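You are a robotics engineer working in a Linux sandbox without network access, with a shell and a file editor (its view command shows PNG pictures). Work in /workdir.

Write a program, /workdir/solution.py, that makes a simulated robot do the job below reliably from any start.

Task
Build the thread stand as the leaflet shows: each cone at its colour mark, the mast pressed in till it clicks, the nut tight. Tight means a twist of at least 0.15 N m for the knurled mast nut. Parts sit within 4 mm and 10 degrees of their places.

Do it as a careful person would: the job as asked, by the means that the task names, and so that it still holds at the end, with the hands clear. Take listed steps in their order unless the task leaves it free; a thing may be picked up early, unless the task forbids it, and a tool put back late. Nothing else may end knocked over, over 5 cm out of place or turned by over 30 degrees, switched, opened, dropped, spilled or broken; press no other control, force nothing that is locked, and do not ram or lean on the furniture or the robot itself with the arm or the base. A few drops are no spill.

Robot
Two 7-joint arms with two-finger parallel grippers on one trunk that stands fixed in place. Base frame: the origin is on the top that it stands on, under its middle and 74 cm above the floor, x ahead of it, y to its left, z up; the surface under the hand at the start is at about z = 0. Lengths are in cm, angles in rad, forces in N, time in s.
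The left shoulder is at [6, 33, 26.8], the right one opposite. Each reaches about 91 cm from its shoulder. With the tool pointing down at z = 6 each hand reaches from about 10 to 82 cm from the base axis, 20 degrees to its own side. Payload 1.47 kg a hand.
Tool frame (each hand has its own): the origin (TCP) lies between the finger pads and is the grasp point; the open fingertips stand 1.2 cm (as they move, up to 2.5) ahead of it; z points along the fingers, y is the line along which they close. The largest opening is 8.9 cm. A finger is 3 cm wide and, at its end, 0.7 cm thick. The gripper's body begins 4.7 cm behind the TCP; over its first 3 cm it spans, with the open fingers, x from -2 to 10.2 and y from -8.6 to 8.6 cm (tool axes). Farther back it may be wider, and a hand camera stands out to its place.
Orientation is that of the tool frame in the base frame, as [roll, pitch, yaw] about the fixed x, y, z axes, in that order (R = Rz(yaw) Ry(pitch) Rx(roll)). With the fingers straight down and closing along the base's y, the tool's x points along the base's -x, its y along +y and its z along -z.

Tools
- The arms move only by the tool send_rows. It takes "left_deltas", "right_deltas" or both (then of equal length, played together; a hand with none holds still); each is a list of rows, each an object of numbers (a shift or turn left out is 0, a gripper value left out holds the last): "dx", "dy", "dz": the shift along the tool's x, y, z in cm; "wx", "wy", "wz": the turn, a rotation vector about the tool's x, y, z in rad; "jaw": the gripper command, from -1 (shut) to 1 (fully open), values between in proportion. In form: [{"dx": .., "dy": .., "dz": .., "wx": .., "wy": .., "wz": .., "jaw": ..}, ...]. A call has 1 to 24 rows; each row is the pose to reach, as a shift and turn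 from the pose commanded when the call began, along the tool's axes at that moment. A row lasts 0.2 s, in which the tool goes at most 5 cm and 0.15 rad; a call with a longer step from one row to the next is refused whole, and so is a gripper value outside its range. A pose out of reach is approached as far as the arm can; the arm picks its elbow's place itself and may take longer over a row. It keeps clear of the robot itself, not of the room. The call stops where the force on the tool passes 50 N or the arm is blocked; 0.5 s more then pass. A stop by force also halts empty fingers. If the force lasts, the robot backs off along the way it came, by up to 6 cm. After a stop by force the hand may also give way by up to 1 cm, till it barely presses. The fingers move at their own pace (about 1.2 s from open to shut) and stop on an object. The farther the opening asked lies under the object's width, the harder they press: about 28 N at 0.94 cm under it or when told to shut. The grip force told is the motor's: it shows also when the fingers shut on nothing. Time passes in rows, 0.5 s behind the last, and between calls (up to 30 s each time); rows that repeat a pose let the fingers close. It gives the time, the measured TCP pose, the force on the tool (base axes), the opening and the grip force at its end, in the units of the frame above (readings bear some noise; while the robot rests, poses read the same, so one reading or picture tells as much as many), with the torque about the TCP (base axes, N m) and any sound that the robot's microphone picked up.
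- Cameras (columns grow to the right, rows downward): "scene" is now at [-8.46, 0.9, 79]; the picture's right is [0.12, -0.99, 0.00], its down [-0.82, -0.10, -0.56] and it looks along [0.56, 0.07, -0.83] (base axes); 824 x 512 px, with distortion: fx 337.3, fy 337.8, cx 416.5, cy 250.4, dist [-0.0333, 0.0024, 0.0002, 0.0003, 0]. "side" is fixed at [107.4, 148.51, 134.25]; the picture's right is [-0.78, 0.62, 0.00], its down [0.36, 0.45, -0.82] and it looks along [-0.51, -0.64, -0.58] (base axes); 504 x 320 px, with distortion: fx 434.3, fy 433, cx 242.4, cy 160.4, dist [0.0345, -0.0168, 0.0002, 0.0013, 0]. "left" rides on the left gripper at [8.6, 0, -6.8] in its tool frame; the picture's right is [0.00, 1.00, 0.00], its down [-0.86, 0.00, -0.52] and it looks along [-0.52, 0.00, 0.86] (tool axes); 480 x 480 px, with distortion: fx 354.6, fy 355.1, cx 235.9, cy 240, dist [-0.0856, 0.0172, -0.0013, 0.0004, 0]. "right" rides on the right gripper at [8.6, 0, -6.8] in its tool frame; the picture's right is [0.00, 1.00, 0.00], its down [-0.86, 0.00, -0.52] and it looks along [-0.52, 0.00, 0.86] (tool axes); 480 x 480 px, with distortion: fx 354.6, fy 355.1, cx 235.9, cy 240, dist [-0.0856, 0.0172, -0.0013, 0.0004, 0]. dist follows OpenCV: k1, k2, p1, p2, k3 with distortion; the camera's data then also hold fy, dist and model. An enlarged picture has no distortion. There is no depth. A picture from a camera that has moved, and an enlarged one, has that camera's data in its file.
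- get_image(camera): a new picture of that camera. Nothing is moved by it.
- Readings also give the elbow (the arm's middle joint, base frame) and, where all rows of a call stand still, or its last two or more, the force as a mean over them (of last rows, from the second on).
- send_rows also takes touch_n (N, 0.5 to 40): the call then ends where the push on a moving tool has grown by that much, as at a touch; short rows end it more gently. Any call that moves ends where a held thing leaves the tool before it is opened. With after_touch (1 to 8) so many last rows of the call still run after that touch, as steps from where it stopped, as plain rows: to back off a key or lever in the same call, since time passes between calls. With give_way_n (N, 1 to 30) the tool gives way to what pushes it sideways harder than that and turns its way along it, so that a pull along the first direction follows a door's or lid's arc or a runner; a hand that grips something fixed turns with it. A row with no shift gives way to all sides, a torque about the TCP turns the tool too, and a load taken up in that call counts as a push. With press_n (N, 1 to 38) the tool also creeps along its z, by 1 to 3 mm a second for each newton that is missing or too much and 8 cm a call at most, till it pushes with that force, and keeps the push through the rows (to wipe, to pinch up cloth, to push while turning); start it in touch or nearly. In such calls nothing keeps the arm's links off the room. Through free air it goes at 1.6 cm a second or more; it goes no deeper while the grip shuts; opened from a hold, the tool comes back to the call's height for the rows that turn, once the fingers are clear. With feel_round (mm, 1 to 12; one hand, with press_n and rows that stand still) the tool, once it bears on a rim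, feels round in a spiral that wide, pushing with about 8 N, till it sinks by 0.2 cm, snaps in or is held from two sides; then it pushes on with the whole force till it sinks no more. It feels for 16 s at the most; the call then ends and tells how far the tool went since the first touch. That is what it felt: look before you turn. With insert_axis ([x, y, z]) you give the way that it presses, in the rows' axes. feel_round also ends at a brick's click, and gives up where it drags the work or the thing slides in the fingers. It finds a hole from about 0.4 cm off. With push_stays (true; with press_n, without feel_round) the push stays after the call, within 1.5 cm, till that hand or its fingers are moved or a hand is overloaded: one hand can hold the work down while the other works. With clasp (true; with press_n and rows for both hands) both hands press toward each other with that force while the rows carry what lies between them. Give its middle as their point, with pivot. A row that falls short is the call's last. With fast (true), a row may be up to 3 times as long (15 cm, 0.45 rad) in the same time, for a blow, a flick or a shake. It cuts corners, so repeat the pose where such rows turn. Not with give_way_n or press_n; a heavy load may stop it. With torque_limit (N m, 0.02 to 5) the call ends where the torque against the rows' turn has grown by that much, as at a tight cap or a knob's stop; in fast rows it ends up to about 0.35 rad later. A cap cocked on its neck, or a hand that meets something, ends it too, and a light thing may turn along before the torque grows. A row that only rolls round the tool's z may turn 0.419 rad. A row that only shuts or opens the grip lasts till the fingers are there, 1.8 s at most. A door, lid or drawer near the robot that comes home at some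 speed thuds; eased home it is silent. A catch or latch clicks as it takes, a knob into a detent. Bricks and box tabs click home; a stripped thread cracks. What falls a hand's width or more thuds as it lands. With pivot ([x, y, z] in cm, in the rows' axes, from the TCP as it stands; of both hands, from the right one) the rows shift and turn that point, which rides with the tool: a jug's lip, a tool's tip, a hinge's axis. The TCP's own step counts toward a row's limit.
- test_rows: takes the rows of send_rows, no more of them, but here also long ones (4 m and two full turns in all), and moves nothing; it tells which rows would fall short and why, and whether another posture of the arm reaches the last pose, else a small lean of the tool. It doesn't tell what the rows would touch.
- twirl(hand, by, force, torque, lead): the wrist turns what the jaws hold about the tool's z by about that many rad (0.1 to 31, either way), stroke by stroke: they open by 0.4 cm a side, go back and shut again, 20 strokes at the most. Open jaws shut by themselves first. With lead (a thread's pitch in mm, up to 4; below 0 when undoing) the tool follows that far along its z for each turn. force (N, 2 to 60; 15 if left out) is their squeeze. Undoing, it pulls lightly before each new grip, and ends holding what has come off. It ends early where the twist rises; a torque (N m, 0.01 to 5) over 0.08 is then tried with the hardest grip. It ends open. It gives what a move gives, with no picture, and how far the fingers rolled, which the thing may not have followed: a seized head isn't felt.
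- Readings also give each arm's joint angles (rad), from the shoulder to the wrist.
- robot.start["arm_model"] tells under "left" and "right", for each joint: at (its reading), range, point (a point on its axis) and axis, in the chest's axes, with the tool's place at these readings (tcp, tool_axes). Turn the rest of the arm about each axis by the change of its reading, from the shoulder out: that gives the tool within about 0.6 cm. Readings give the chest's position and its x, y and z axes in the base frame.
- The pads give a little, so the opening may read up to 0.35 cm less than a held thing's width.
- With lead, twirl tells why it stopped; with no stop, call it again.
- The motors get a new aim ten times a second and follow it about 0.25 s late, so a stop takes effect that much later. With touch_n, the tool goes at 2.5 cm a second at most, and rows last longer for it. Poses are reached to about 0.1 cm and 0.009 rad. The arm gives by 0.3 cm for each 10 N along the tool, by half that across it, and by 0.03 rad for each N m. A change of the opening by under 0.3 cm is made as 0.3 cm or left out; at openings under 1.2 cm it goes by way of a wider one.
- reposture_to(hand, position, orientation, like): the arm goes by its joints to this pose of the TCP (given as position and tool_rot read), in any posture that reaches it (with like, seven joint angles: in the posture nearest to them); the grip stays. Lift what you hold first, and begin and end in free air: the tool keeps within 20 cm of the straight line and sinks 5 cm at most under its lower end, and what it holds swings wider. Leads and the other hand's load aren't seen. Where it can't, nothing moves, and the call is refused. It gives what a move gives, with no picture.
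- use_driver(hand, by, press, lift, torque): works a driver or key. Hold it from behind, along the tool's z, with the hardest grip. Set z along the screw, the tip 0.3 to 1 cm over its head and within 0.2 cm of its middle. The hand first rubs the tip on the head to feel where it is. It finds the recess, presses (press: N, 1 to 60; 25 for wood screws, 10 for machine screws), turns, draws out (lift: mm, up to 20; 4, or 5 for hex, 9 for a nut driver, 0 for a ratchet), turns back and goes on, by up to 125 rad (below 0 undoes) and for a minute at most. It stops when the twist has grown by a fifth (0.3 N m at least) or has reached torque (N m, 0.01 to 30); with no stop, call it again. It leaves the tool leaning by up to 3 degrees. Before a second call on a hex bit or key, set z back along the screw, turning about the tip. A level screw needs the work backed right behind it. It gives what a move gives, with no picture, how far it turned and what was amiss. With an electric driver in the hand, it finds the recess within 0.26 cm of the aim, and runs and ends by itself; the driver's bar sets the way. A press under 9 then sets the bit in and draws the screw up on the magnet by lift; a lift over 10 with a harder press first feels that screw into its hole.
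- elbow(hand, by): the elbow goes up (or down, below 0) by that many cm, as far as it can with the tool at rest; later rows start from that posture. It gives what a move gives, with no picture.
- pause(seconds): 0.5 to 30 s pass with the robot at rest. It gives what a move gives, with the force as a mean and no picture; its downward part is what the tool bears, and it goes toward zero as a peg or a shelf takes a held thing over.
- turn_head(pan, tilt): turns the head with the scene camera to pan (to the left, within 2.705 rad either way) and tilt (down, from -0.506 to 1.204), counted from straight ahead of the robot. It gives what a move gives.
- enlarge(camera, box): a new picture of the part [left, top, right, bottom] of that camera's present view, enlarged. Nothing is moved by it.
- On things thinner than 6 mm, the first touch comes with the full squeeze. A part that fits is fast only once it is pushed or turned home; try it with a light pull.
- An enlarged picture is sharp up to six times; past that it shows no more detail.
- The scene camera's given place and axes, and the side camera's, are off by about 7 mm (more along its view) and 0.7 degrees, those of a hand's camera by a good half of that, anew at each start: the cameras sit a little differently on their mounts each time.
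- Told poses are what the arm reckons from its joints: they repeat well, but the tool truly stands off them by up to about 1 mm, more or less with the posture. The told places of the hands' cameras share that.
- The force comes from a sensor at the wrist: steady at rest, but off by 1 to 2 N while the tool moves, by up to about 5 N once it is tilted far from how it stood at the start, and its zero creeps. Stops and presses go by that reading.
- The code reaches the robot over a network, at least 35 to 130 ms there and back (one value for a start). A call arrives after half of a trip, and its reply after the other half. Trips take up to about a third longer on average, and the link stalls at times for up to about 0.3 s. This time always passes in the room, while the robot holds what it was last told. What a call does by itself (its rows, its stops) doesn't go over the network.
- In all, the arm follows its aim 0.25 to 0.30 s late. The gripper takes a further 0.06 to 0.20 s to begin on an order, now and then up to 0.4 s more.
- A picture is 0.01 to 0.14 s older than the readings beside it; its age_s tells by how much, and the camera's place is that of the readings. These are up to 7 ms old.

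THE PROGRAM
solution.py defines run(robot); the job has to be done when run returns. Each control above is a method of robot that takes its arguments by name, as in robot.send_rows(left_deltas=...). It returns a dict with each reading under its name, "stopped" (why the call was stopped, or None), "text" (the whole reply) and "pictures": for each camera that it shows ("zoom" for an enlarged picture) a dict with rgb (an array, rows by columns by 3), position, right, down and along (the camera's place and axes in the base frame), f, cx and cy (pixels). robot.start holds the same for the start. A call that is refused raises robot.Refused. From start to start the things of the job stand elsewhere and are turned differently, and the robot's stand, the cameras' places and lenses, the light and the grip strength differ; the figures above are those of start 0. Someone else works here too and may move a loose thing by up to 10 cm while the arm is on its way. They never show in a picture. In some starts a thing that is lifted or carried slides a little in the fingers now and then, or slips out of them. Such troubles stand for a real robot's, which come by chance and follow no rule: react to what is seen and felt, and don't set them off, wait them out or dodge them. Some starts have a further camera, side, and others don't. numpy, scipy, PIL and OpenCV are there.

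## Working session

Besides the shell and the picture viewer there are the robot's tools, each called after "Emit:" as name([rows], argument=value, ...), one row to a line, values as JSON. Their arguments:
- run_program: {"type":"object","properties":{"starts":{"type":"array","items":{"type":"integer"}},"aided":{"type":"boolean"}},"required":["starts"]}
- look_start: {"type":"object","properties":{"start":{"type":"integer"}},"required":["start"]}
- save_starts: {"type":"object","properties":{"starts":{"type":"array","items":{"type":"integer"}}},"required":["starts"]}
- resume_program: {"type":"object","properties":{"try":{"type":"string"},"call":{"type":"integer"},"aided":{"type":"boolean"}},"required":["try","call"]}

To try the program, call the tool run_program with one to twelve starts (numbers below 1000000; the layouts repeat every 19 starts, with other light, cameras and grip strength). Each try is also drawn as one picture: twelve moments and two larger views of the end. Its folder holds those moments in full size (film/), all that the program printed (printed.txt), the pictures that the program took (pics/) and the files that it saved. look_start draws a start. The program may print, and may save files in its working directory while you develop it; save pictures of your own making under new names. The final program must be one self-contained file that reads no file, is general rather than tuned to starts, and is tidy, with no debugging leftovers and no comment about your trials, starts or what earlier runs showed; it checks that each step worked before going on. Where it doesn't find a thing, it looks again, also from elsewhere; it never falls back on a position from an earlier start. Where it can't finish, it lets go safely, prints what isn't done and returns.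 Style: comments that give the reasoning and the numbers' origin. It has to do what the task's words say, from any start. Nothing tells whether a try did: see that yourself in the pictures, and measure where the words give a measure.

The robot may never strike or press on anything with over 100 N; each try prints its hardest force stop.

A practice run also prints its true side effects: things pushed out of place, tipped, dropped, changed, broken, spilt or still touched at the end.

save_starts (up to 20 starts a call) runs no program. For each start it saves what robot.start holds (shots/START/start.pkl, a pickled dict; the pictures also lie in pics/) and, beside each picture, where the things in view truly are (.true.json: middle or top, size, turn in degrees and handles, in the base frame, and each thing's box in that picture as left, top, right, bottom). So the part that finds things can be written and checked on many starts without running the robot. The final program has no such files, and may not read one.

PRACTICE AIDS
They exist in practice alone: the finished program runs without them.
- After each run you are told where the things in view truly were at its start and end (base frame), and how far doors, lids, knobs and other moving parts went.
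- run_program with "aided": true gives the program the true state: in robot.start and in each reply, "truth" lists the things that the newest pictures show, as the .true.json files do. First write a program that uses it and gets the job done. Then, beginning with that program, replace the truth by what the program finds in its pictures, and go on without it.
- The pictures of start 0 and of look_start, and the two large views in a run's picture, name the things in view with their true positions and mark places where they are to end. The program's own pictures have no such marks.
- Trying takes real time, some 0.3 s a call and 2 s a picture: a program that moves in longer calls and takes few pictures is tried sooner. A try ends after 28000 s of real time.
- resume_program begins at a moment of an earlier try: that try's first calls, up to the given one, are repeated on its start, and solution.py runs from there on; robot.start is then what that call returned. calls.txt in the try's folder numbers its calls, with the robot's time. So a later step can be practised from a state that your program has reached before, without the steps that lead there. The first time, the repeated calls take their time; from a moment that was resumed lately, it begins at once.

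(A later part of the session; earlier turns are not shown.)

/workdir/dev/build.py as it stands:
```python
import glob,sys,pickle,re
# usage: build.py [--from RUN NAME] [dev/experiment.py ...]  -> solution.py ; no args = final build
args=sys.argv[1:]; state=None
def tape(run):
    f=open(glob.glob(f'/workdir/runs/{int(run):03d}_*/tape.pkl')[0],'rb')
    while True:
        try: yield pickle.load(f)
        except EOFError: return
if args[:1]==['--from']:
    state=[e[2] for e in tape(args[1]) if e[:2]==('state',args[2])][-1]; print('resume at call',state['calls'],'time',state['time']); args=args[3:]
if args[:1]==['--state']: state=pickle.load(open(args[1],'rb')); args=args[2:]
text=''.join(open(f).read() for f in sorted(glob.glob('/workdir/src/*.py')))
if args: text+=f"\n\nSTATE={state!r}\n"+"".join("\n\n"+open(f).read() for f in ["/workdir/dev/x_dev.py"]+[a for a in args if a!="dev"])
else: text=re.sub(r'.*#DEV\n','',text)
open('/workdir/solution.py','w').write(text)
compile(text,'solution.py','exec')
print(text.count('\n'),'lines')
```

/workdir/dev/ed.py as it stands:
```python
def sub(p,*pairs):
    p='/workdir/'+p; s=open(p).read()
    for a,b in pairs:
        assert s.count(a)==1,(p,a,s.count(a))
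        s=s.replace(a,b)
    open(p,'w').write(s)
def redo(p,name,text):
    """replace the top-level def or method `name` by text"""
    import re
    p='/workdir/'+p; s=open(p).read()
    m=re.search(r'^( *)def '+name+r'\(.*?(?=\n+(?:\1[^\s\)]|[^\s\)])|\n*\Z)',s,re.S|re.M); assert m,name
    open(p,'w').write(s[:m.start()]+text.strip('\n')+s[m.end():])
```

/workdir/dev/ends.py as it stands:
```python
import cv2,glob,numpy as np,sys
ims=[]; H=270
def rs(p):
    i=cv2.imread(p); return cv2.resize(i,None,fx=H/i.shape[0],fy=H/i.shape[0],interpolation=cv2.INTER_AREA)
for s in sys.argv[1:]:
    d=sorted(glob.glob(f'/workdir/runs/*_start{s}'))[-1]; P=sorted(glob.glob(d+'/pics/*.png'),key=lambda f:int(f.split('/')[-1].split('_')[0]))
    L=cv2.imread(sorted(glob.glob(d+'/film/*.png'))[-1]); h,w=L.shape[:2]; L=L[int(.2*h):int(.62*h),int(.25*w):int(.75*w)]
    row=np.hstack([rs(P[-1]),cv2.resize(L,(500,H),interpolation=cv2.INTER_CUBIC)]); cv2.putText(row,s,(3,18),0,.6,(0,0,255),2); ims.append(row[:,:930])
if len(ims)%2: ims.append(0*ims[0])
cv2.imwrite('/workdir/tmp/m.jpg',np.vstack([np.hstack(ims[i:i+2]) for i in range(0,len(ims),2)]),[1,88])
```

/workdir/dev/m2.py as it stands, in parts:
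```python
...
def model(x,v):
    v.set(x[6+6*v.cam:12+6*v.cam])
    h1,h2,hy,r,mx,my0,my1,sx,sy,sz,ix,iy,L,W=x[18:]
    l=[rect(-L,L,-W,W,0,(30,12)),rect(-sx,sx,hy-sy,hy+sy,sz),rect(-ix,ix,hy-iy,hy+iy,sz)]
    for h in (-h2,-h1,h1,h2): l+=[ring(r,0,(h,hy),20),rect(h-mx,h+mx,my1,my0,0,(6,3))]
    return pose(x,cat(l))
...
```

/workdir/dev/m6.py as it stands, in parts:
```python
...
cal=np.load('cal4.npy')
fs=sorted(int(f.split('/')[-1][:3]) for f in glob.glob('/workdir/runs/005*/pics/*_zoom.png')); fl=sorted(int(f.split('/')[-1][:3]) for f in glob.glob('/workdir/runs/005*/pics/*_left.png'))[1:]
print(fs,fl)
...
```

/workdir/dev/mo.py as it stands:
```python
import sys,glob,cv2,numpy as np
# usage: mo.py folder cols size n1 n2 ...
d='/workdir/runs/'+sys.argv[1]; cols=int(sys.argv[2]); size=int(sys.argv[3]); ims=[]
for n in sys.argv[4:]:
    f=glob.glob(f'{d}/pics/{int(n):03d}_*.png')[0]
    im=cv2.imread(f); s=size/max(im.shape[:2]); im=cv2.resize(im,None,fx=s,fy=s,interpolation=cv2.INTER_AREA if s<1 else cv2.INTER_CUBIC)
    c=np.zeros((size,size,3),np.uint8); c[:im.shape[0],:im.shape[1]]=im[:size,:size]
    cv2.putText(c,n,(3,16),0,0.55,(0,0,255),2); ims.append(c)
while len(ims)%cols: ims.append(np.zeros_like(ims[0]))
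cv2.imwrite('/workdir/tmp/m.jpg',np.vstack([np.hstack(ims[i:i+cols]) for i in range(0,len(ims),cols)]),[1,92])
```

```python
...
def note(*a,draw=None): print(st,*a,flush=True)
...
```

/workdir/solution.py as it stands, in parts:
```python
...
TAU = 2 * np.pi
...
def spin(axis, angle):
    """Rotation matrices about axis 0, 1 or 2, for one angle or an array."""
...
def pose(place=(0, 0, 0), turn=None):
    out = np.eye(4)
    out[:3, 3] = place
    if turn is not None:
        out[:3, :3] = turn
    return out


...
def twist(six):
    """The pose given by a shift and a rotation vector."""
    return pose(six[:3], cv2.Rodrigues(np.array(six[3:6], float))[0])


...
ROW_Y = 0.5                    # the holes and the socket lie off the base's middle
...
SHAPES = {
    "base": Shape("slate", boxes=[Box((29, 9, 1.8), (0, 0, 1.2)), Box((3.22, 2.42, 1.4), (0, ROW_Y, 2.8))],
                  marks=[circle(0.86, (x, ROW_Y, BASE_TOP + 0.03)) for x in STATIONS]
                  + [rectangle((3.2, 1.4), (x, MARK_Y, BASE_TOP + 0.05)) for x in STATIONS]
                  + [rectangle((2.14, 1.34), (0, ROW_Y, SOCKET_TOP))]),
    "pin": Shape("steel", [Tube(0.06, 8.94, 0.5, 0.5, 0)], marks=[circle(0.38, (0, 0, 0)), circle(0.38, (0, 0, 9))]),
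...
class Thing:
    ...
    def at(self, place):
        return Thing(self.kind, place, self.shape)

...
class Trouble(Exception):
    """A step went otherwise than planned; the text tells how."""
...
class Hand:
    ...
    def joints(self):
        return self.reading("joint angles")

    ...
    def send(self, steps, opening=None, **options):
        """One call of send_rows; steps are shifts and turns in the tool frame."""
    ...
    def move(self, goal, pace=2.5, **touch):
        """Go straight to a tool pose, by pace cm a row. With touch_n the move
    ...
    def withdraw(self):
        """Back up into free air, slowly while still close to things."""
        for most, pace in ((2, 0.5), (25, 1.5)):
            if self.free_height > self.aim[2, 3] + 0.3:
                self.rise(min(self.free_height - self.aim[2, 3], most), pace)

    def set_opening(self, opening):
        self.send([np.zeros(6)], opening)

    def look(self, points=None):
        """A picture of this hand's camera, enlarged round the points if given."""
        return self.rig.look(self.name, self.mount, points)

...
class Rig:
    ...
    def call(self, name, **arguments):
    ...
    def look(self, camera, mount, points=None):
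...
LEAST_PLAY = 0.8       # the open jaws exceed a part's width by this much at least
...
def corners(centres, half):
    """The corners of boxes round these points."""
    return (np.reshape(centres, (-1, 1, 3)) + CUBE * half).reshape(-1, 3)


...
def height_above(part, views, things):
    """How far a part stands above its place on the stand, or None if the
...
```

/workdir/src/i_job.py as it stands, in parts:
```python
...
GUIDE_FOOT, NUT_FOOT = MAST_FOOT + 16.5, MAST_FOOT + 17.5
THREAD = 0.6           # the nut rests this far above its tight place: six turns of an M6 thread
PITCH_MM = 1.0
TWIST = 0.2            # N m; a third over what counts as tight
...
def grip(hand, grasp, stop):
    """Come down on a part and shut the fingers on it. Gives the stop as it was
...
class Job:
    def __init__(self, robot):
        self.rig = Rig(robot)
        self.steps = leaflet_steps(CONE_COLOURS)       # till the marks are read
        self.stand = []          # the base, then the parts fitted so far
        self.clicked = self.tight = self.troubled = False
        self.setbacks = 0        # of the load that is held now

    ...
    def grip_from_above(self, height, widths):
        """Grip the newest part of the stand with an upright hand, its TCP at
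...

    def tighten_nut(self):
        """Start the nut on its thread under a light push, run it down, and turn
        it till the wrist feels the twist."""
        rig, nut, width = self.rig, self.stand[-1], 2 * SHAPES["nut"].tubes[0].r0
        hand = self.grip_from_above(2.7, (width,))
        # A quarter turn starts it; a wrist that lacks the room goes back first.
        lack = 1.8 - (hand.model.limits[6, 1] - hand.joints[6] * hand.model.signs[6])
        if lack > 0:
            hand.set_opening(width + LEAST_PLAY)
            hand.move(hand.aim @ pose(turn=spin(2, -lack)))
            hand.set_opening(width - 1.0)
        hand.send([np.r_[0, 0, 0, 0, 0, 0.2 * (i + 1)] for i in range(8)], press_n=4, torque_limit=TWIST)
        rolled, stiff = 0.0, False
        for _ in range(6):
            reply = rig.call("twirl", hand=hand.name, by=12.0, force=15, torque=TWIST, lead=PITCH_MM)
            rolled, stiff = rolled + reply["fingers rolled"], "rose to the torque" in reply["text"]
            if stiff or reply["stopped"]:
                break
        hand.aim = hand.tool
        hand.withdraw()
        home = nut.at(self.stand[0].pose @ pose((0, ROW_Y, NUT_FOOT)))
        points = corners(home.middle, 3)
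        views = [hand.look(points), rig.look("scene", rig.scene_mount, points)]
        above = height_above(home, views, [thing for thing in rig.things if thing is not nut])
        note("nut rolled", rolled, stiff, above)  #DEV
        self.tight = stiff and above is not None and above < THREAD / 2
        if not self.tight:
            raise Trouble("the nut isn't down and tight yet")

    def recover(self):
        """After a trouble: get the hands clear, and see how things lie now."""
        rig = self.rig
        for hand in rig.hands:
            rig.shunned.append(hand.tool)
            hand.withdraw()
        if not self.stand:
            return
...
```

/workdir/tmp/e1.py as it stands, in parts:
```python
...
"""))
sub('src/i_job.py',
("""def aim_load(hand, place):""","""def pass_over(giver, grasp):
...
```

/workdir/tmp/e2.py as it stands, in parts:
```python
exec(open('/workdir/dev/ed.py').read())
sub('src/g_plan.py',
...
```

View /workdir/tmp/m.jpg

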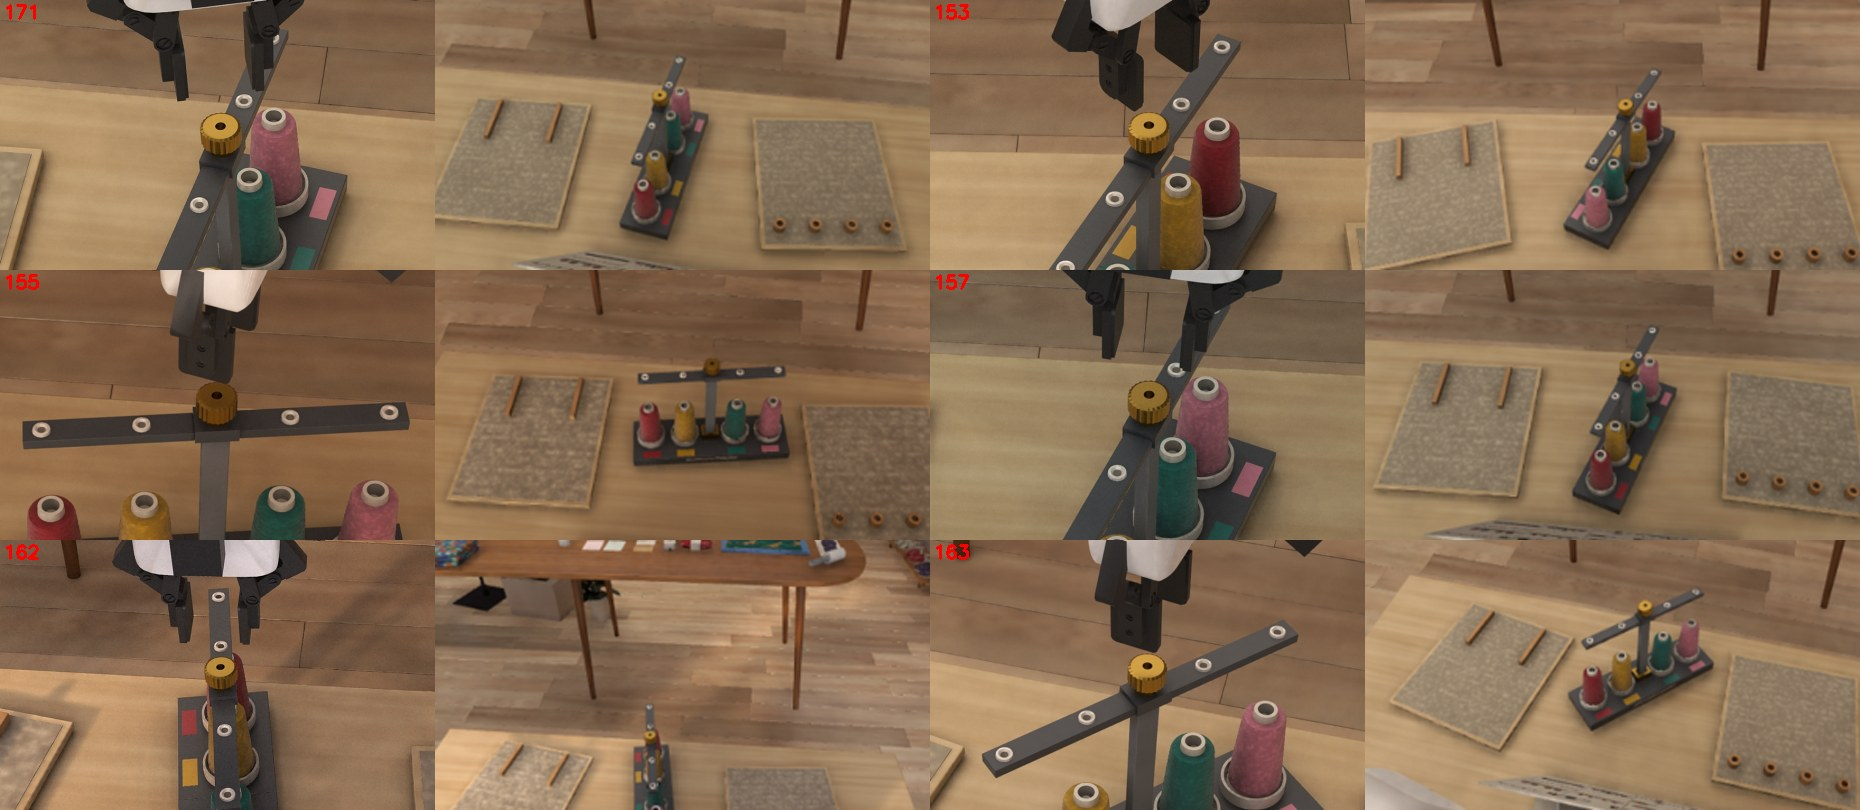

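```bash
cd /workdir && grep -h "nut rolled" runs/*/log.txt; grep -h "twirl" runs/0{16,19,21,22,26,29,30}*/log.txt | sed 's/{.*}//' | cut -c1-200 | grep -v "12.008" | head -20; for s in runs/04[2]_* runs/03[78]_*; do echo -n "$s: "; grep -B1 twirl $s/calls.txt | awk '/twirl/{printf "%.0f ", $2-t} {t=$2}'; echo; done; python3 dev/mo.py 042_start153 4 400 683 695 696 719 720 708 679 671
```

```text
nut rolled 34.82 True 0.0753148077444088
nut rolled 34.907 True -0.059261078346192875
nut rolled 36.199 True 0.016632250343260324
nut rolled 36.041000000000004 True -0.04995981190680965
nut rolled 35.134 True 0.007622014757114215
nut rolled 36.181 True -0.005989076668477367
nut rolled 35.204 True 0.06696124169455686
nut rolled 36.199 True 0.22628759229402817
   #679 1193.6s l twirl 1 []  p [47.37 13.2  21.14] F [-0.1 -0.2 -0.2] w 3.81 0.1 the twist at the wrist rose to the torque asked for fingers rolled: 10.873 strokes: 6
   #681 1205.6s l twirl 1 []  p [47.4  13.2  21.12] F [ 0.  -0.5 -0.2] w 3.81 0.1 the twist at the wrist rose to the torque asked for fingers rolled: 0.0 strokes: 2
   #683 1218.0s l twirl 1 []  p [47.42 13.19 21.11] F [-0.2 -0.4 -0.2] w 3.81 0.1 the twist at the wrist rose to the torque asked for fingers rolled: 0.0 strokes: 2
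   #704 1463.2s r twirl 1 []  p [44.86 -1.81 20.84] F [-0.2 -0.8 -0.8] w 3.79 0.1 the twist at the wrist rose to the torque asked for fingers rolled: 10.891 strokes: 6
   #713 1454.1s r twirl 1 []  p [ 52.   -16.85  21.01] F [0.5 0.  0.3] w 3.97 0.0 the twist at the wrist rose to the torque asked for fingers rolled: 0.175 strokes: 2
   #599 1285.2s l twirl 1 []  p [46.31 -6.09 21.04] F [ 0.   0.  -0.5] w 3.8 0.0 the twist at the wrist rose to the torque asked for fingers rolled: 0.017 strokes: 2
   #594 1216.9s l twirl 1 []  p [53.77 -0.29 20.99] F [ 0.  -0.1  0.6] w 3.78 0.0 the twist at the wrist rose to the torque asked for fingers rolled: 11.118 strokes: 6
   #775 1614.4s l twirl 1 []  p [51.9  -4.18 20.88] F [ 0.5 -0.2 -0.4] w 3.81 0.0 the twist at the wrist rose to the torque asked for fingers rolled: 0.157 strokes: 2
   #601 1234.2s l twirl 1 []  p [51.48 13.02 20.93] F [-0.2  0.2 -0.2] w 3.79 0.2 the twist at the wrist rose to the torque asked for fingers rolled: 11.188 strokes: 6
runs/042_start153: 52 14 50 46 
runs/042_start155: 50 43 58 
runs/042_start157: 52 52 43 22 
runs/042_start162: 51 52 44 21 
runs/042_start163: 51 52 51 
runs/042_start171: 51 53 44 22 
runs/037_start140: 51 53 44 21 
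runs/037_start141: 51 51 44 20 
runs/037_start146: 49 52 53 12 
runs/037_start147: 51 52 52 
runs/037_start149: 52 52 50 12 
runs/037_start156: 50 43 59 
runs/038_start152: 
runs/038_start154: 51 43 60 
runs/038_start158: 
runs/038_start161: 50 53 43 12 
```

View /workdir/tmp/m.jpg

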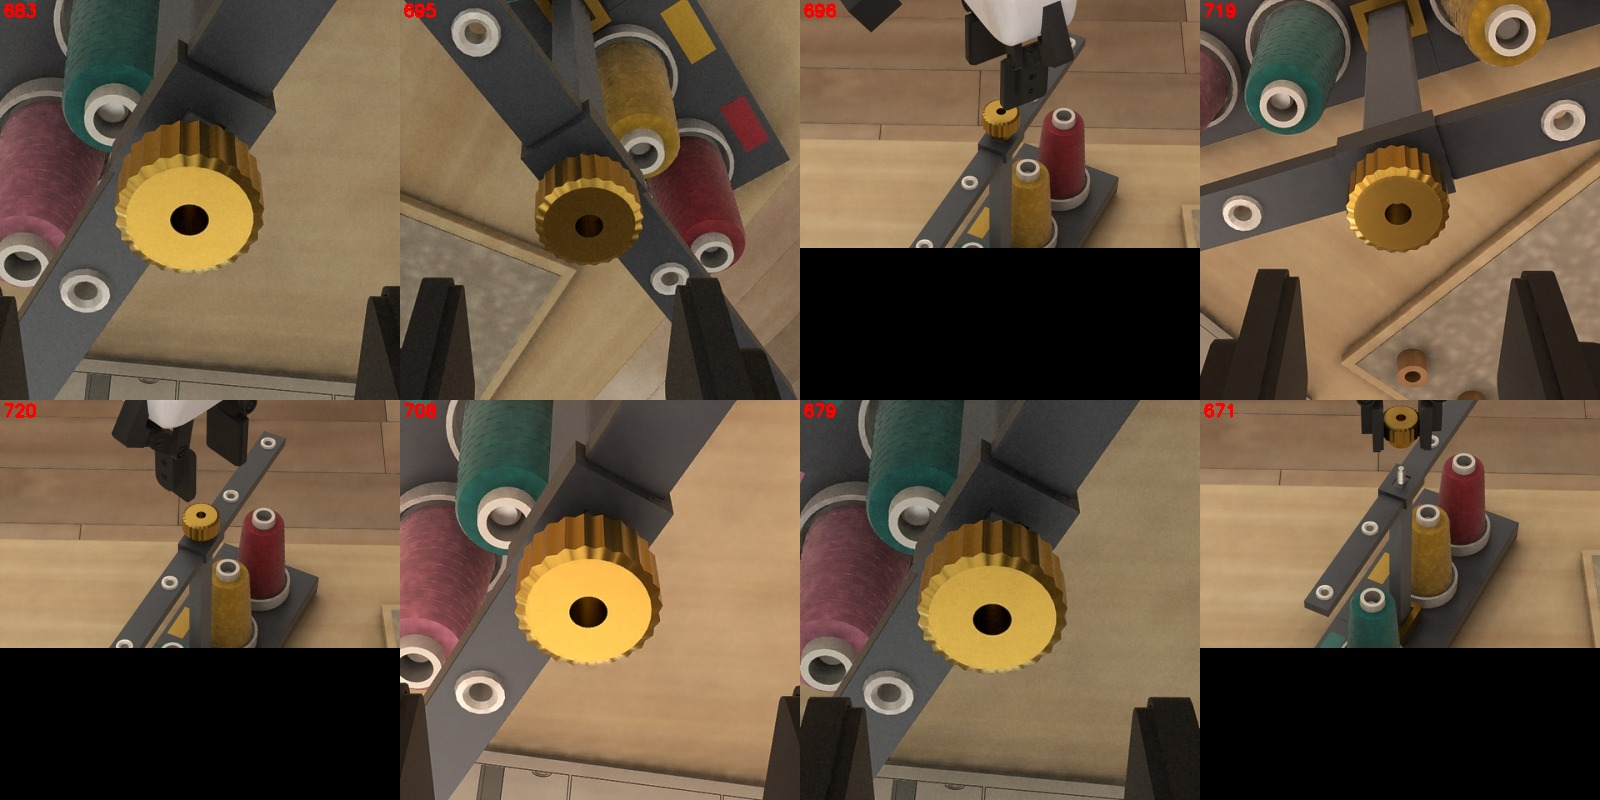

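```bash
cd /workdir && cat > tmp/e3.py <<'EOF'
exec(open('/workdir/dev/ed.py').read())
redo('src/i_job.py','tighten_nut','''
    def tighten_nut(self):
        """Start the nut on its thread under a light push, run it down, and turn
        it till the wrist feels the twist."""
        rig, nut, width = self.rig, self.stand[-1], 2 * SHAPES["nut"].tubes[0].r0
        hand, rolled, stiff = self.grip_from_above(2.7, (width,)), 0.0, False
        if not self.seems_tight:
            # A quarter turn starts it; a wrist that lacks the room goes back first.
            lack = 1.8 - (hand.model.limits[6, 1] - hand.joints[6] * hand.model.signs[6])
            if lack > 0:
                hand.set_opening(width + LEAST_PLAY)
                hand.move(hand.aim @ pose(turn=spin(2, -lack)))
                hand.set_opening(width - 1.0)
            hand.send([np.r_[0, 0, 0, 0, 0, 0.2 * (i + 1)] for i in range(8)], press_n=4, torque_limit=TWIST)
            rolled = 1.6
        for _ in range(6):
            reply = rig.call("twirl", hand=hand.name, by=12.0, force=15, torque=TWIST, lead=PITCH_MM)
            rolled, stiff = rolled + reply["fingers rolled"], "rose to the torque" in reply["text"]
            if stiff or reply["stopped"]:
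                break
        self.turns += rolled / TAU
        hand.aim = hand.tool
        hand.withdraw()
        home = nut.at(self.stand[0].pose @ pose((0, ROW_Y, NUT_FOOT)))
        points = corners(home.middle, 3)
        views = [hand.look(points), rig.look("scene", rig.scene_mount, points)]
        above = height_above(home, views, [thing for thing in rig.things if thing is not nut])
        note("nut rolled", rolled, stiff, above)  #DEV
        # The twist may rise on the way too, and a picture can't tell the last
        # turns. So the nut has to have made them, or to withstand a second grip.
        run_down = self.turns > 10 * THREAD / PITCH_MM - 0.5 or (self.seems_tight and rolled < 0.5)
        self.seems_tight = stiff and above is not None and above < THREAD / 2
        self.tight = self.seems_tight and run_down
        if not self.tight:
            raise Trouble("the nut isn't surely down and tight yet")
''')
sub('src/i_job.py',("""        self.clicked = self.tight = self.troubled = False
""","""        self.clicked = self.seems_tight = self.tight = self.troubled = False
        self.turns = 0.0         # that the nut has been given
"""))
EOF
python3 tmp/e3.py && python3 dev/build.py && awk 'length>120' solution.py; diff <(sed -n '/def tighten_nut/,/def next_action/p' tmp/final_v4.py) <(sed -n '/def tighten_nut/,/def next_action/p' solution.py) | wc -l; sed -n '/def tighten_nut/,/def recover/p' solution.py | tail -8
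cp solution.py tmp/final_v5.py
ls runs/042_start163/pics | grep png | awk -F_ '$1>60' | sed 's/_zoom.png//' | tr '\n' ' '
```

```text
2429 lines
35
        # turns. So the nut has to have made them, or to withstand a second grip.
        run_down = self.turns > 10 * THREAD / PITCH_MM - 0.5 or (self.seems_tight and rolled < 0.5)
        self.seems_tight = stiff and above is not None and above < THREAD / 2
        self.tight = self.seems_tight and run_down
        if not self.tight:
            raise Trouble("the nut isn't surely down and tight yet")

    def recover(self):
061 062 063 067_left.png 071_left.png 074_left.png 079_right.png 083_right.png 086_right.png 091 102 103 106 107 117 122 132 133 137 138 149 154 164 165 168 169 178 182 193 194 197 198 207 211 221 222 232 237 246 247 257 262 271 272 282 287 297 298 308 312 322 323 333 337 346 347 357 361 371 372 381 389 410 420 421 422 427 439 440 449 455 465 466 475 479 489 490 499 504 514 515 525 529 539 540 550 556 566 567 570 571 580 584 611 621_left.png 622 632_left.png 637 646 647 655 659 672 673 
```

```bash
cd /workdir && awk '$2>0' runs/042_start163/calls.txt | sed -n 352,400p | tr '\n' ';'; python3 dev/mo.py 042_start163 3 520 389 410 421 422 427 439 && cp tmp/m.jpg tmp/m2.jpg && python3 dev/mo.py 038_start154 3 520 515 524 531 && python3 -c "
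import cv2,numpy as np
cv2.imwrite('tmp/m.jpg',np.vstack([cv2.imread('tmp/m2.jpg'),cv2.imread('tmp/m.jpg')]))"; echo; grep -n -B12 -A2 "enlarge" runs/038_start154/calls.txt | awk -F'[-:]' '$1>462 && $1<492 {print $2}' | tr '\n' ';'
```

```text
352 669.2 s reposture_to;353 674.6 s send_rows;354 676.4 s send_rows;355 678.8 s send_rows;356 680.2 s send_rows;357 681.9 s send_rows;358 683.9 s send_rows;359 693.5 s reposture_to;360 694.9 s reposture_to;361 696.9 s send_rows;362 699.5 s reposture_to;363 702.0 s reposture_to;364 703.2 s pause;365 703.2 s enlarge;366 704.2 s send_rows;367 709.6 s send_rows;368 710.7 s send_rows;369 712.2 s send_rows;370 714.2 s send_rows;371 716.5 s reposture_to;372 719.4 s reposture_to;373 720.6 s pause;374 720.6 s enlarge;375 720.7 s enlarge;376 720.8 s enlarge;377 736.3 s send_rows;378 739.6 s reposture_to;379 742.9 s reposture_to;380 744.0 s pause;381 744.1 s enlarge;382 745.1 s send_rows;383 750.5 s send_rows;384 751.3 s send_rows;385 752.7 s send_rows;386 754.2 s send_rows;387 756.2 s send_rows;388 760.0 s reposture_to;389 762.5 s reposture_to;390 763.3 s send_rows;391 764.5 s pause;392 764.5 s enlarge;393 764.6 s enlarge;394 768.4 s send_rows;395 771.1 s send_rows;396 775.1 s send_rows;397 778.1 s send_rows;398 779.4 s send_rows;399 780.8 s send_rows;400 782.4 s send_rows;
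463 866.0 s pause;464 866.0 s enlarge;465 867.0 s send_rows;466 872.5 s send_rows;467 874.1 s send_rows;468 876.1 s send_rows;469 878.1 s reposture_to;470 880.2 s reposture_to;471 881.4 s pause;472 881.4 s enlarge;473 881.5 s enlarge;474 881.6 s enlarge;475 889.6 s send_rows;476 891.6 s reposture_to;477 893.6 s reposture_to;478 894.7 s pause;479 894.8 s enlarge;480 895.8 s send_rows;481 901.1 s send_rows;482 902.0 s send_rows;483 903.4 s send_rows;484 905.0 s send_rows;485 907.2 s send_rows;486 910.8 s reposture_to;487 912.4 s reposture_to;488 913.2 s send_rows;489 914.3 s pause;490 914.4 s enlarge;491 914.4 s enlarge;
```

View /workdir/tmp/m.jpg

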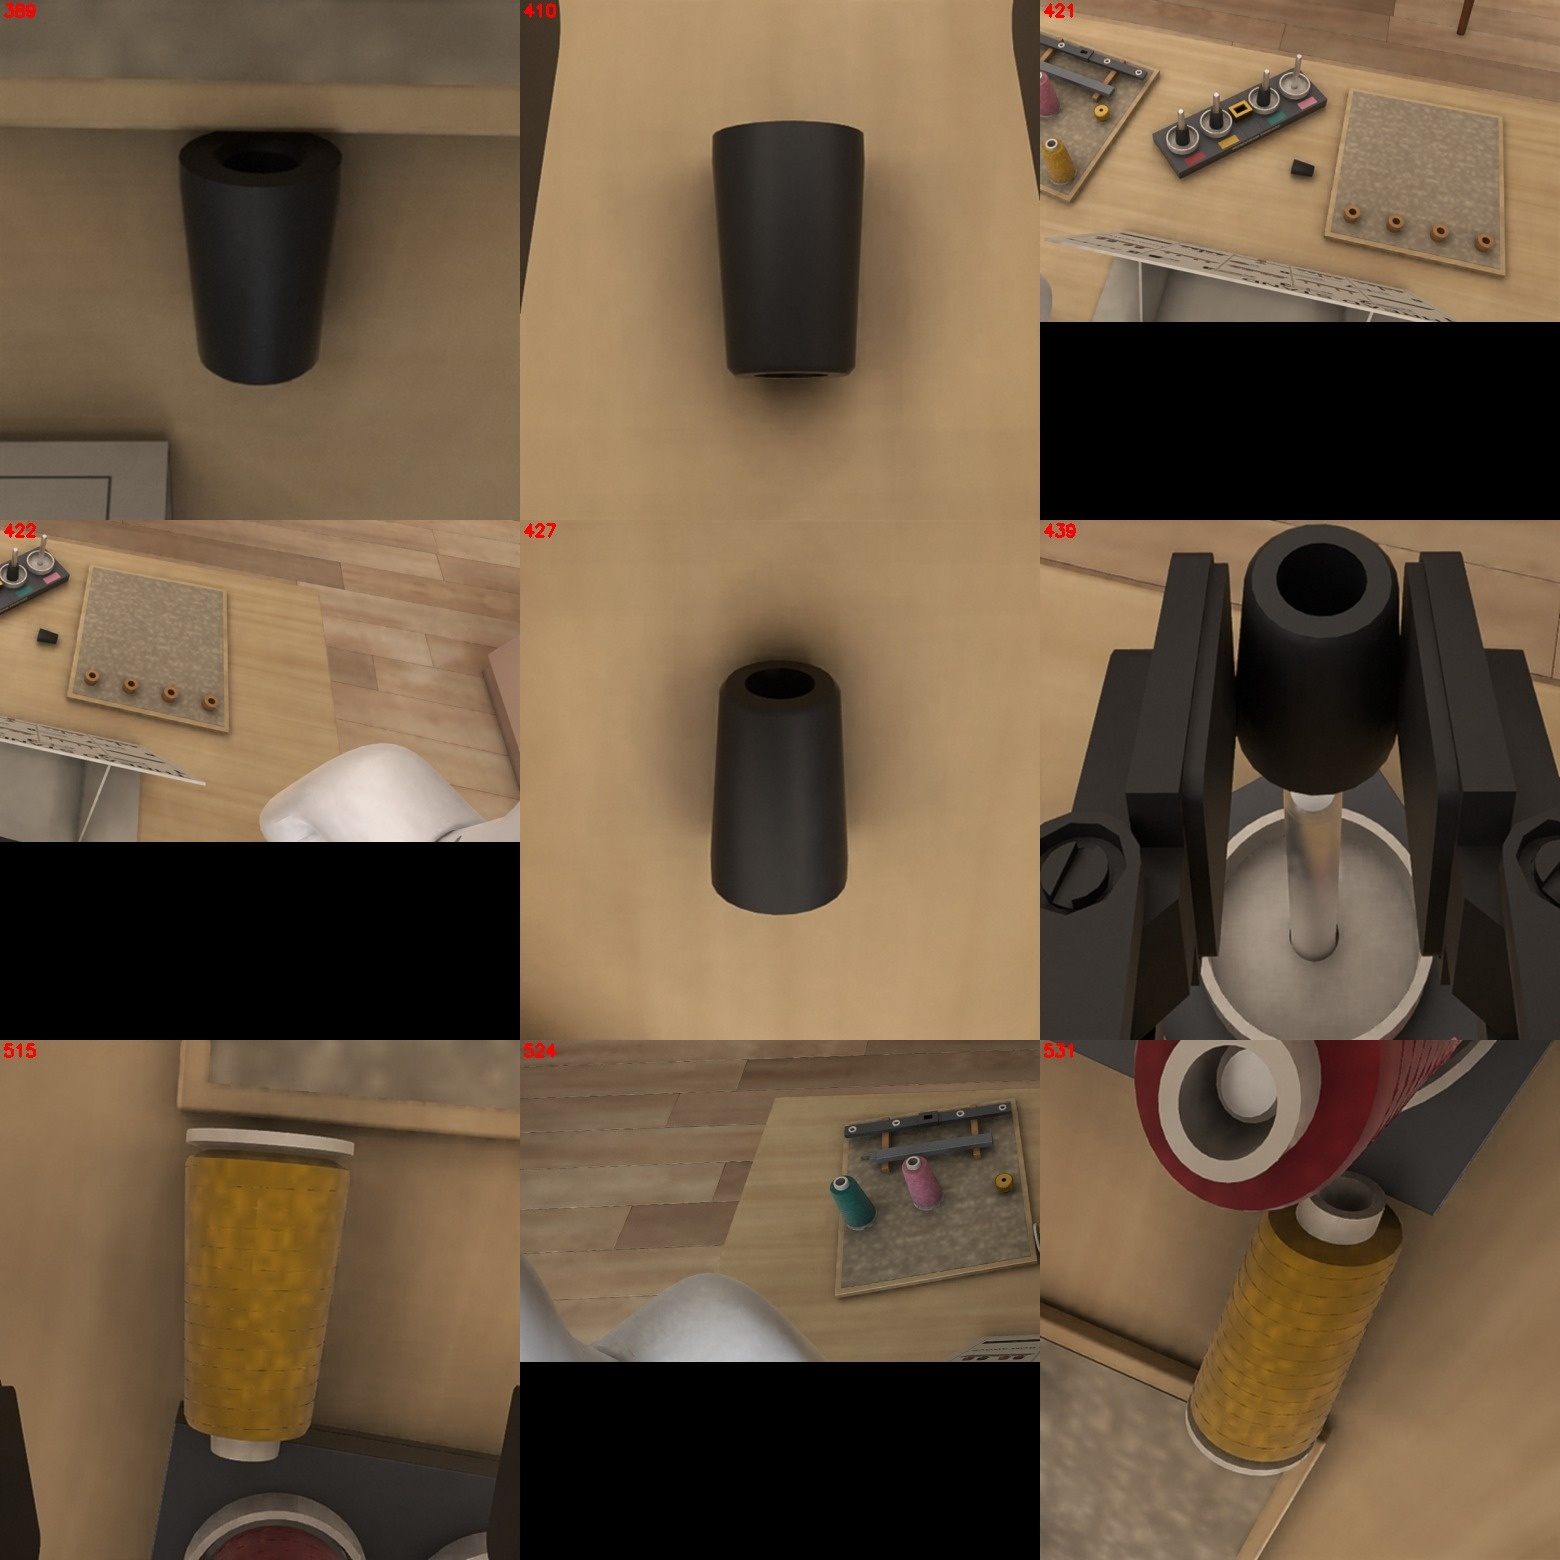

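Emit:
run_program(starts=[164,167,169,170])

```text
start 164: the program ran to its end; ended at 1524 s after 682 calls; force stops 0; side effects: none; picture: runs/043_start164/film.png
truly, at the start (base frame, cm): thread stand base middle [44.9, -2.4, 1.8], turned 2.0 degrees; spool pin middle [39.1, -38.0, 5.7], turned 90.0 degrees; white cone saucer middle [60.2, -20.4, 1.8], turned 175.0 degrees; black cone holder middle [53.8, -44.8, 1.1], turned 170.0 degrees; red thread cone middle [37.7, 34.9, 5.3], turned -141.0 degrees; spool pin middle [39.1, -31.6, 5.7], turned 90.0 degrees; white cone saucer middle [60.6, -28.3, 1.8], turned 90.0 degrees; black cone holder middle [31.7, -13.0, 1.1], turned -120.0 degrees; yellow thread cone middle [42.5, 24.4, 5.3], turned 88.0 degrees; spool pin middle [39.0, -25.2, 5.7], turned 90.0 degrees; white cone saucer middle [44.9, -25.8, 1.8], turned 51.0 degrees; black cone holder middle [32.5, -22.9, 1.1], turned 92.0 degrees; teal thread cone middle [51.2, 44.5, 5.3], turned -33.0 degrees; spool pin middle [39.0, -18.8, 5.7], turned 90.0 degrees; white cone saucer middle [53.2, -17.2, 1.8], turned 96.0 degrees; black cone holder middle [43.7, -17.8, 2.9], turned 63.0 degrees
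truly, at the end (base frame, cm): thread stand base middle [44.9, -2.4, 1.8], turned 2.0 degrees; spool pin middle [33.9, -2.2, 5.3], turned 137.0 degrees; white cone saucer middle [49.6, -1.8, 2.7], turned -169.0 degrees; black cone holder middle [40.3, -2.1, 4.1], turned 171.0 degrees; red thread cone middle [34.0, -2.3, 6.5], turned 176.0 degrees; spool pin middle [40.2, -2.0, 5.3], turned -133.0 degrees; white cone saucer middle [55.9, -1.5, 2.7], turned 123.0 degrees; black cone holder middle [56.0, -1.5, 4.1], turned -119.0 degrees; yellow thread cone middle [40.3, -2.1, 6.5], turned 61.0 degrees; spool pin middle [49.6, -1.7, 5.3], turned 122.0 degrees; white cone saucer middle [33.9, -2.2, 2.7], turned 83.0 degrees; black cone holder middle [49.6, -1.7, 4.1], turned 117.0 degrees; teal thread cone middle [49.6, -1.8, 6.5], turned -77.0 degrees; spool pin middle [55.9, -1.6, 5.3], turned 119.0 degrees; white cone saucer middle [40.3, -2.1, 2.7], turned 106.0 degrees; black cone holder middle [33.9, -2.2, 4.1], turned 81.0 degrees
Trouble: the saucer is no longer where it was.
The thread stand is built.

start 167: the program ran to its end; ended at 1335 s after 623 calls; force stops 0; side effects: none; picture: runs/043_start167/film.png
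truly, at the start (base frame, cm): thread stand base middle [46.8, 4.4, 1.8], turned 161.0 degrees; spool pin middle [37.5, -37.6, 5.7], turned 90.0 degrees; white cone saucer middle [57.0, -40.4, 1.8], turned -178.0 degrees; black cone holder middle [52.4, -27.1, 2.9], turned -139.0 degrees; red thread cone middle [38.3, 38.0, 5.3], turned 3.0 degrees; spool pin middle [37.5, -31.2, 5.7], turned 90.0 degrees; white cone saucer middle [45.3, -32.7, 1.8], turned -141.0 degrees; black cone holder middle [47.0, -39.7, 2.9], turned 117.0 degrees; yellow thread cone middle [34.6, 15.7, 3.2], turned -116.0 degrees; spool pin middle [37.5, -24.8, 5.7], turned 90.0 degrees; white cone saucer middle [60.9, -17.1, 1.8], turned -9.0 degrees; black cone holder middle [58.9, -22.7, 2.9], turned -177.0 degrees; teal thread cone middle [43.9, 45.0, 5.3], turned -74.0 degrees; spool pin middle [37.5, -18.4, 5.7], turned 90.0 degrees; white cone saucer middle [44.4, -16.7, 1.8], turned -87.0 degrees; black cone holder middle [52.9, -33.2, 2.9], turned -142.0 degrees
truly, at the end (base frame, cm): thread stand base middle [46.8, 4.4, 1.8], turned 161.0 degrees; spool pin middle [57.0, 0.2, 5.3], turned 130.0 degrees; white cone saucer middle [36.3, 7.5, 2.7], turned -123.0 degrees; black cone holder middle [51.1, 2.3, 4.1], turned -110.0 degrees; red thread cone middle [57.0, 0.2, 6.5], turned -46.0 degrees; spool pin middle [51.1, 2.3, 5.3], turned 130.0 degrees; white cone saucer middle [42.2, 5.4, 2.7], turned -101.0 degrees; yellow thread cone middle [51.1, 2.3, 6.5], turned 119.0 degrees; white cone saucer middle [57.0, 0.2, 2.7], turned -13.0 degrees; black cone holder middle [56.9, 0.2, 4.1], turned -167.0 degrees; teal thread cone middle [42.3, 5.5, 6.5], turned -115.0 degrees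; spool pin middle [36.2, 7.5, 5.3], turned 131.0 degrees; white cone saucer middle [51.1, 2.3, 2.7], turned -75.0 degrees; black cone holder middle [42.3, 5.5, 4.1], turned -101.0 degrees; pink thread cone middle [36.4, 7.5, 6.5], turned 47.0 degrees; thread guide bar middle [46.7, 3.9, 17.8], turned -19.0 degrees
Trouble: the yellow cone is no longer where it was.
The thread stand is built.

start 169: the program ran to its end; ended at 1301 s after 614 calls; force stops 0; side effects: none; picture: runs/043_start169/film.png
truly, at the start (base frame, cm): thread stand base middle [49.5, -6.8, 1.8], turned 14.0 degrees; spool pin middle [35.4, -45.5, 5.7], turned 86.0 degrees; white cone saucer middle [54.5, -49.5, 1.8], turned 89.0 degrees; black cone holder middle [45.4, -44.5, 2.9], turned 139.0 degrees; red thread cone middle [38.0, 27.3, 5.3], turned 90.0 degrees; spool pin middle [35.8, -39.1, 5.7], turned 86.0 degrees; white cone saucer middle [62.6, -42.2, 1.4], turned -66.0 degrees; black cone holder middle [40.0, -40.8, 2.9], turned 13.0 degrees; yellow thread cone middle [37.7, 12.1, 5.3], turned 145.0 degrees; spool pin middle [36.2, -32.7, 5.7], turned 86.0 degrees; white cone saucer middle [54.6, -26.6, 1.8], turned -18.0 degrees; black cone holder middle [34.8, -52.5, 1.1], turned -159.0 degrees; teal thread cone middle [48.5, 34.1, 5.3], turned -4.0 degrees; spool pin middle [36.6, -26.3, 5.7], turned 86.0 degrees; white cone saucer middle [45.3, -28.2, 1.8], turned -35.0 degrees; black cone holder middle [40.1, -44.8, 2.9], turned 84.0 degrees
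truly, at the end (base frame, cm): thread stand base middle [49.5, -6.8, 1.8], turned 14.0 degrees; spool pin middle [38.7, -9.0, 5.3], turned 119.0 degrees; white cone saucer middle [44.8, -7.5, 2.7], turned 106.0 degrees; black cone holder middle [38.7, -9.0, 4.1], turned 169.0 degrees; red thread cone middle [38.7, -9.1, 6.5], turned 44.0 degrees; spool pin middle [44.8, -7.5, 5.3], turned 119.0 degrees; white cone saucer middle [60.0, -3.7, 2.7], turned -31.0 degrees; black cone holder middle [44.7, -7.5, 4.1], turned 57.0 degrees; yellow thread cone middle [44.8, -7.6, 6.5], turned 114.0 degrees; spool pin middle [53.9, -5.1, 5.3], turned 134.0 degrees; white cone saucer middle [53.9, -5.1, 2.7], turned 11.0 degrees; black cone holder middle [60.0, -3.6, 4.1], turned 131.0 degrees; teal thread cone middle [53.9, -5.1, 6.5], turned -34.0 degrees; spool pin middle [60.0, -3.6, 5.3], turned 119.0 degrees; white cone saucer middle [38.7, -9.1, 2.7], turned -22.0 degrees; black cone holder middle [53.9, -5.1, 4.1], turned 128.0 degrees
Trouble: the stand is not where it should be seen.
The thread stand is built.

start 170: the program ran to its end; ended at 1735 s after 821 calls; force stops 0; side effects: none; picture: runs/043_start170/film.png
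truly, at the start (base frame, cm): thread stand base middle [52.5, -16.8, 1.8], turned 89.0 degrees; spool pin middle [37.5, -57.6, 5.7], turned 90.0 degrees; white cone saucer middle [50.3, -55.6, 1.8], turned 13.0 degrees; black cone holder middle [45.0, -47.4, 2.9], turned -79.0 degrees; red thread cone middle [36.9, 18.8, 5.3], turned 87.0 degrees; spool pin middle [37.5, -51.2, 5.7], turned 90.0 degrees; white cone saucer middle [62.5, -47.2, 1.8], turned 150.0 degrees; black cone holder middle [46.8, -32.2, 1.1], turned -161.0 degrees; yellow thread cone middle [36.3, 5.6, 5.3], turned 87.0 degrees; spool pin middle [37.5, -44.8, 5.7], turned 90.0 degrees; white cone saucer middle [58.4, -37.2, 1.8], turned 171.0 degrees; black cone holder middle [57.1, -56.8, 2.9], turned -22.0 degrees; teal thread cone middle [40.0, 26.5, 5.3], turned 175.0 degrees; spool pin middle [37.5, -38.4, 5.7], turned 90.0 degrees; white cone saucer middle [45.2, -41.8, 1.8], turned 8.0 degrees; black cone holder middle [30.1, -44.8, 1.1], turned 93.0 degrees
truly, at the end (base frame, cm): thread stand base middle [52.5, -16.8, 1.8], turned 89.0 degrees; spool pin middle [51.8, -27.7, 5.3], turned 119.0 degrees; white cone saucer middle [52.0, -21.4, 2.7], turned -3.0 degrees; black cone holder middle [51.8, -27.8, 4.1], turned -65.0 degrees; red thread cone middle [36.9, 18.8, 5.3], turned 87.0 degrees; spool pin middle [51.9, -21.4, 5.3], turned 132.0 degrees; white cone saucer middle [52.1, -12.1, 2.7], turned 119.0 degrees; black cone holder middle [52.1, -12.1, 4.1], turned -73.0 degrees; yellow thread cone middle [36.3, 5.6, 5.3], turned 87.0 degrees; spool pin middle [52.1, -12.1, 5.3], turned 118.0 degrees; white cone saucer middle [52.2, -5.7, 2.7], turned 155.0 degrees;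 black cone holder middle [51.9, -21.5, 4.1], turned 7.0 degrees; teal thread cone middle [40.0, 26.5, 5.3], turned 175.0 degrees; spool pin middle [52.3, -5.8, 5.3], turned 120.0 degrees; white cone saucer middle [51.8, -27.7, 2.7], turned 6.0 degrees; black cone holder middle [58.7, -29.1, 1.1], turned -157.0 degrees
Trouble: the right hand met something.
Trouble: the holder slipped out of the right hand.
Trouble: no grasp brings the holder to its place.
Trouble: no grasp brings the holder to its place.
Trouble: no loose holder is known.
Trouble: no grasp brings the holder to its place.
Trouble: no grasp brings the holder to its place.
Trouble: no loose holder is known.
Trouble: no grasp brings the holder to its place.
Trouble: no grasp brings the holder to its place.
Not done: holder, red cone, yellow cone, teal cone, pink cone, mast, guide, nut, the mast's click, tightening the nut.
```

```bash
cd /workdir; python3 dev/ends.py 164 167 169 170 && cp tmp/m.jpg tmp/m2.jpg; for s in runs/043_*; do echo -n "$s: "; grep -B1 twirl $s/calls.txt | awk '/twirl/{printf "%.0f ", $2-t} {t=$2}'; echo; done; ls runs/043_start170/pics | grep png | awk -F_ '$1>330 && $1<520' | sed 's/_zoom.png//' | tr '\n' ' '
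```

```text
runs/043_start164: 50 51 54 13 
runs/043_start167: 50 52 43 21 
runs/043_start169: 50 51 53 13 
runs/043_start170: 
340 345 367 376 377 387 392 402 403 413 418 429 430 440 445 459 460 461 464_right.png 467_right.png 470_right.png 474 475 476 479_right.png 482_right.png 485_right.png 488 489 490 494_right.png 497_right.png 500_right.png 503_right.png 506_right.png 509_right.png 513_right.png 516_right.png 519_right.png Traceback (most recent call last):
  File "/workdir/dev/ends.py", line 10, in <module>
    cv2.imwrite('/workdir/tmp/m.jpg',np.vstack([np.hstack(ims[i:i+2]) for i in range(0,len(ims),2)]),[1,88])
                                     ~~~~~~~~~^^^^^^^^^^^^^^^^^^^^^^^^^^^^^^^^^^^^^^^^^^^^^^^^^^^^^^
    return _nx.concatenate(arrs, 0, dtype=dtype, casting=casting)
           ~~~~~~~~~~~~~~~^^^^^^^^^^^^^^^^^^^^^^^^^^^^^^^^^^^^^^^
ValueError: all the input array dimensions except for the concatenation axis must match exactly, but along dimension 1, the array at index 0 has size 1860 and the array at index 1 has size 1700
```

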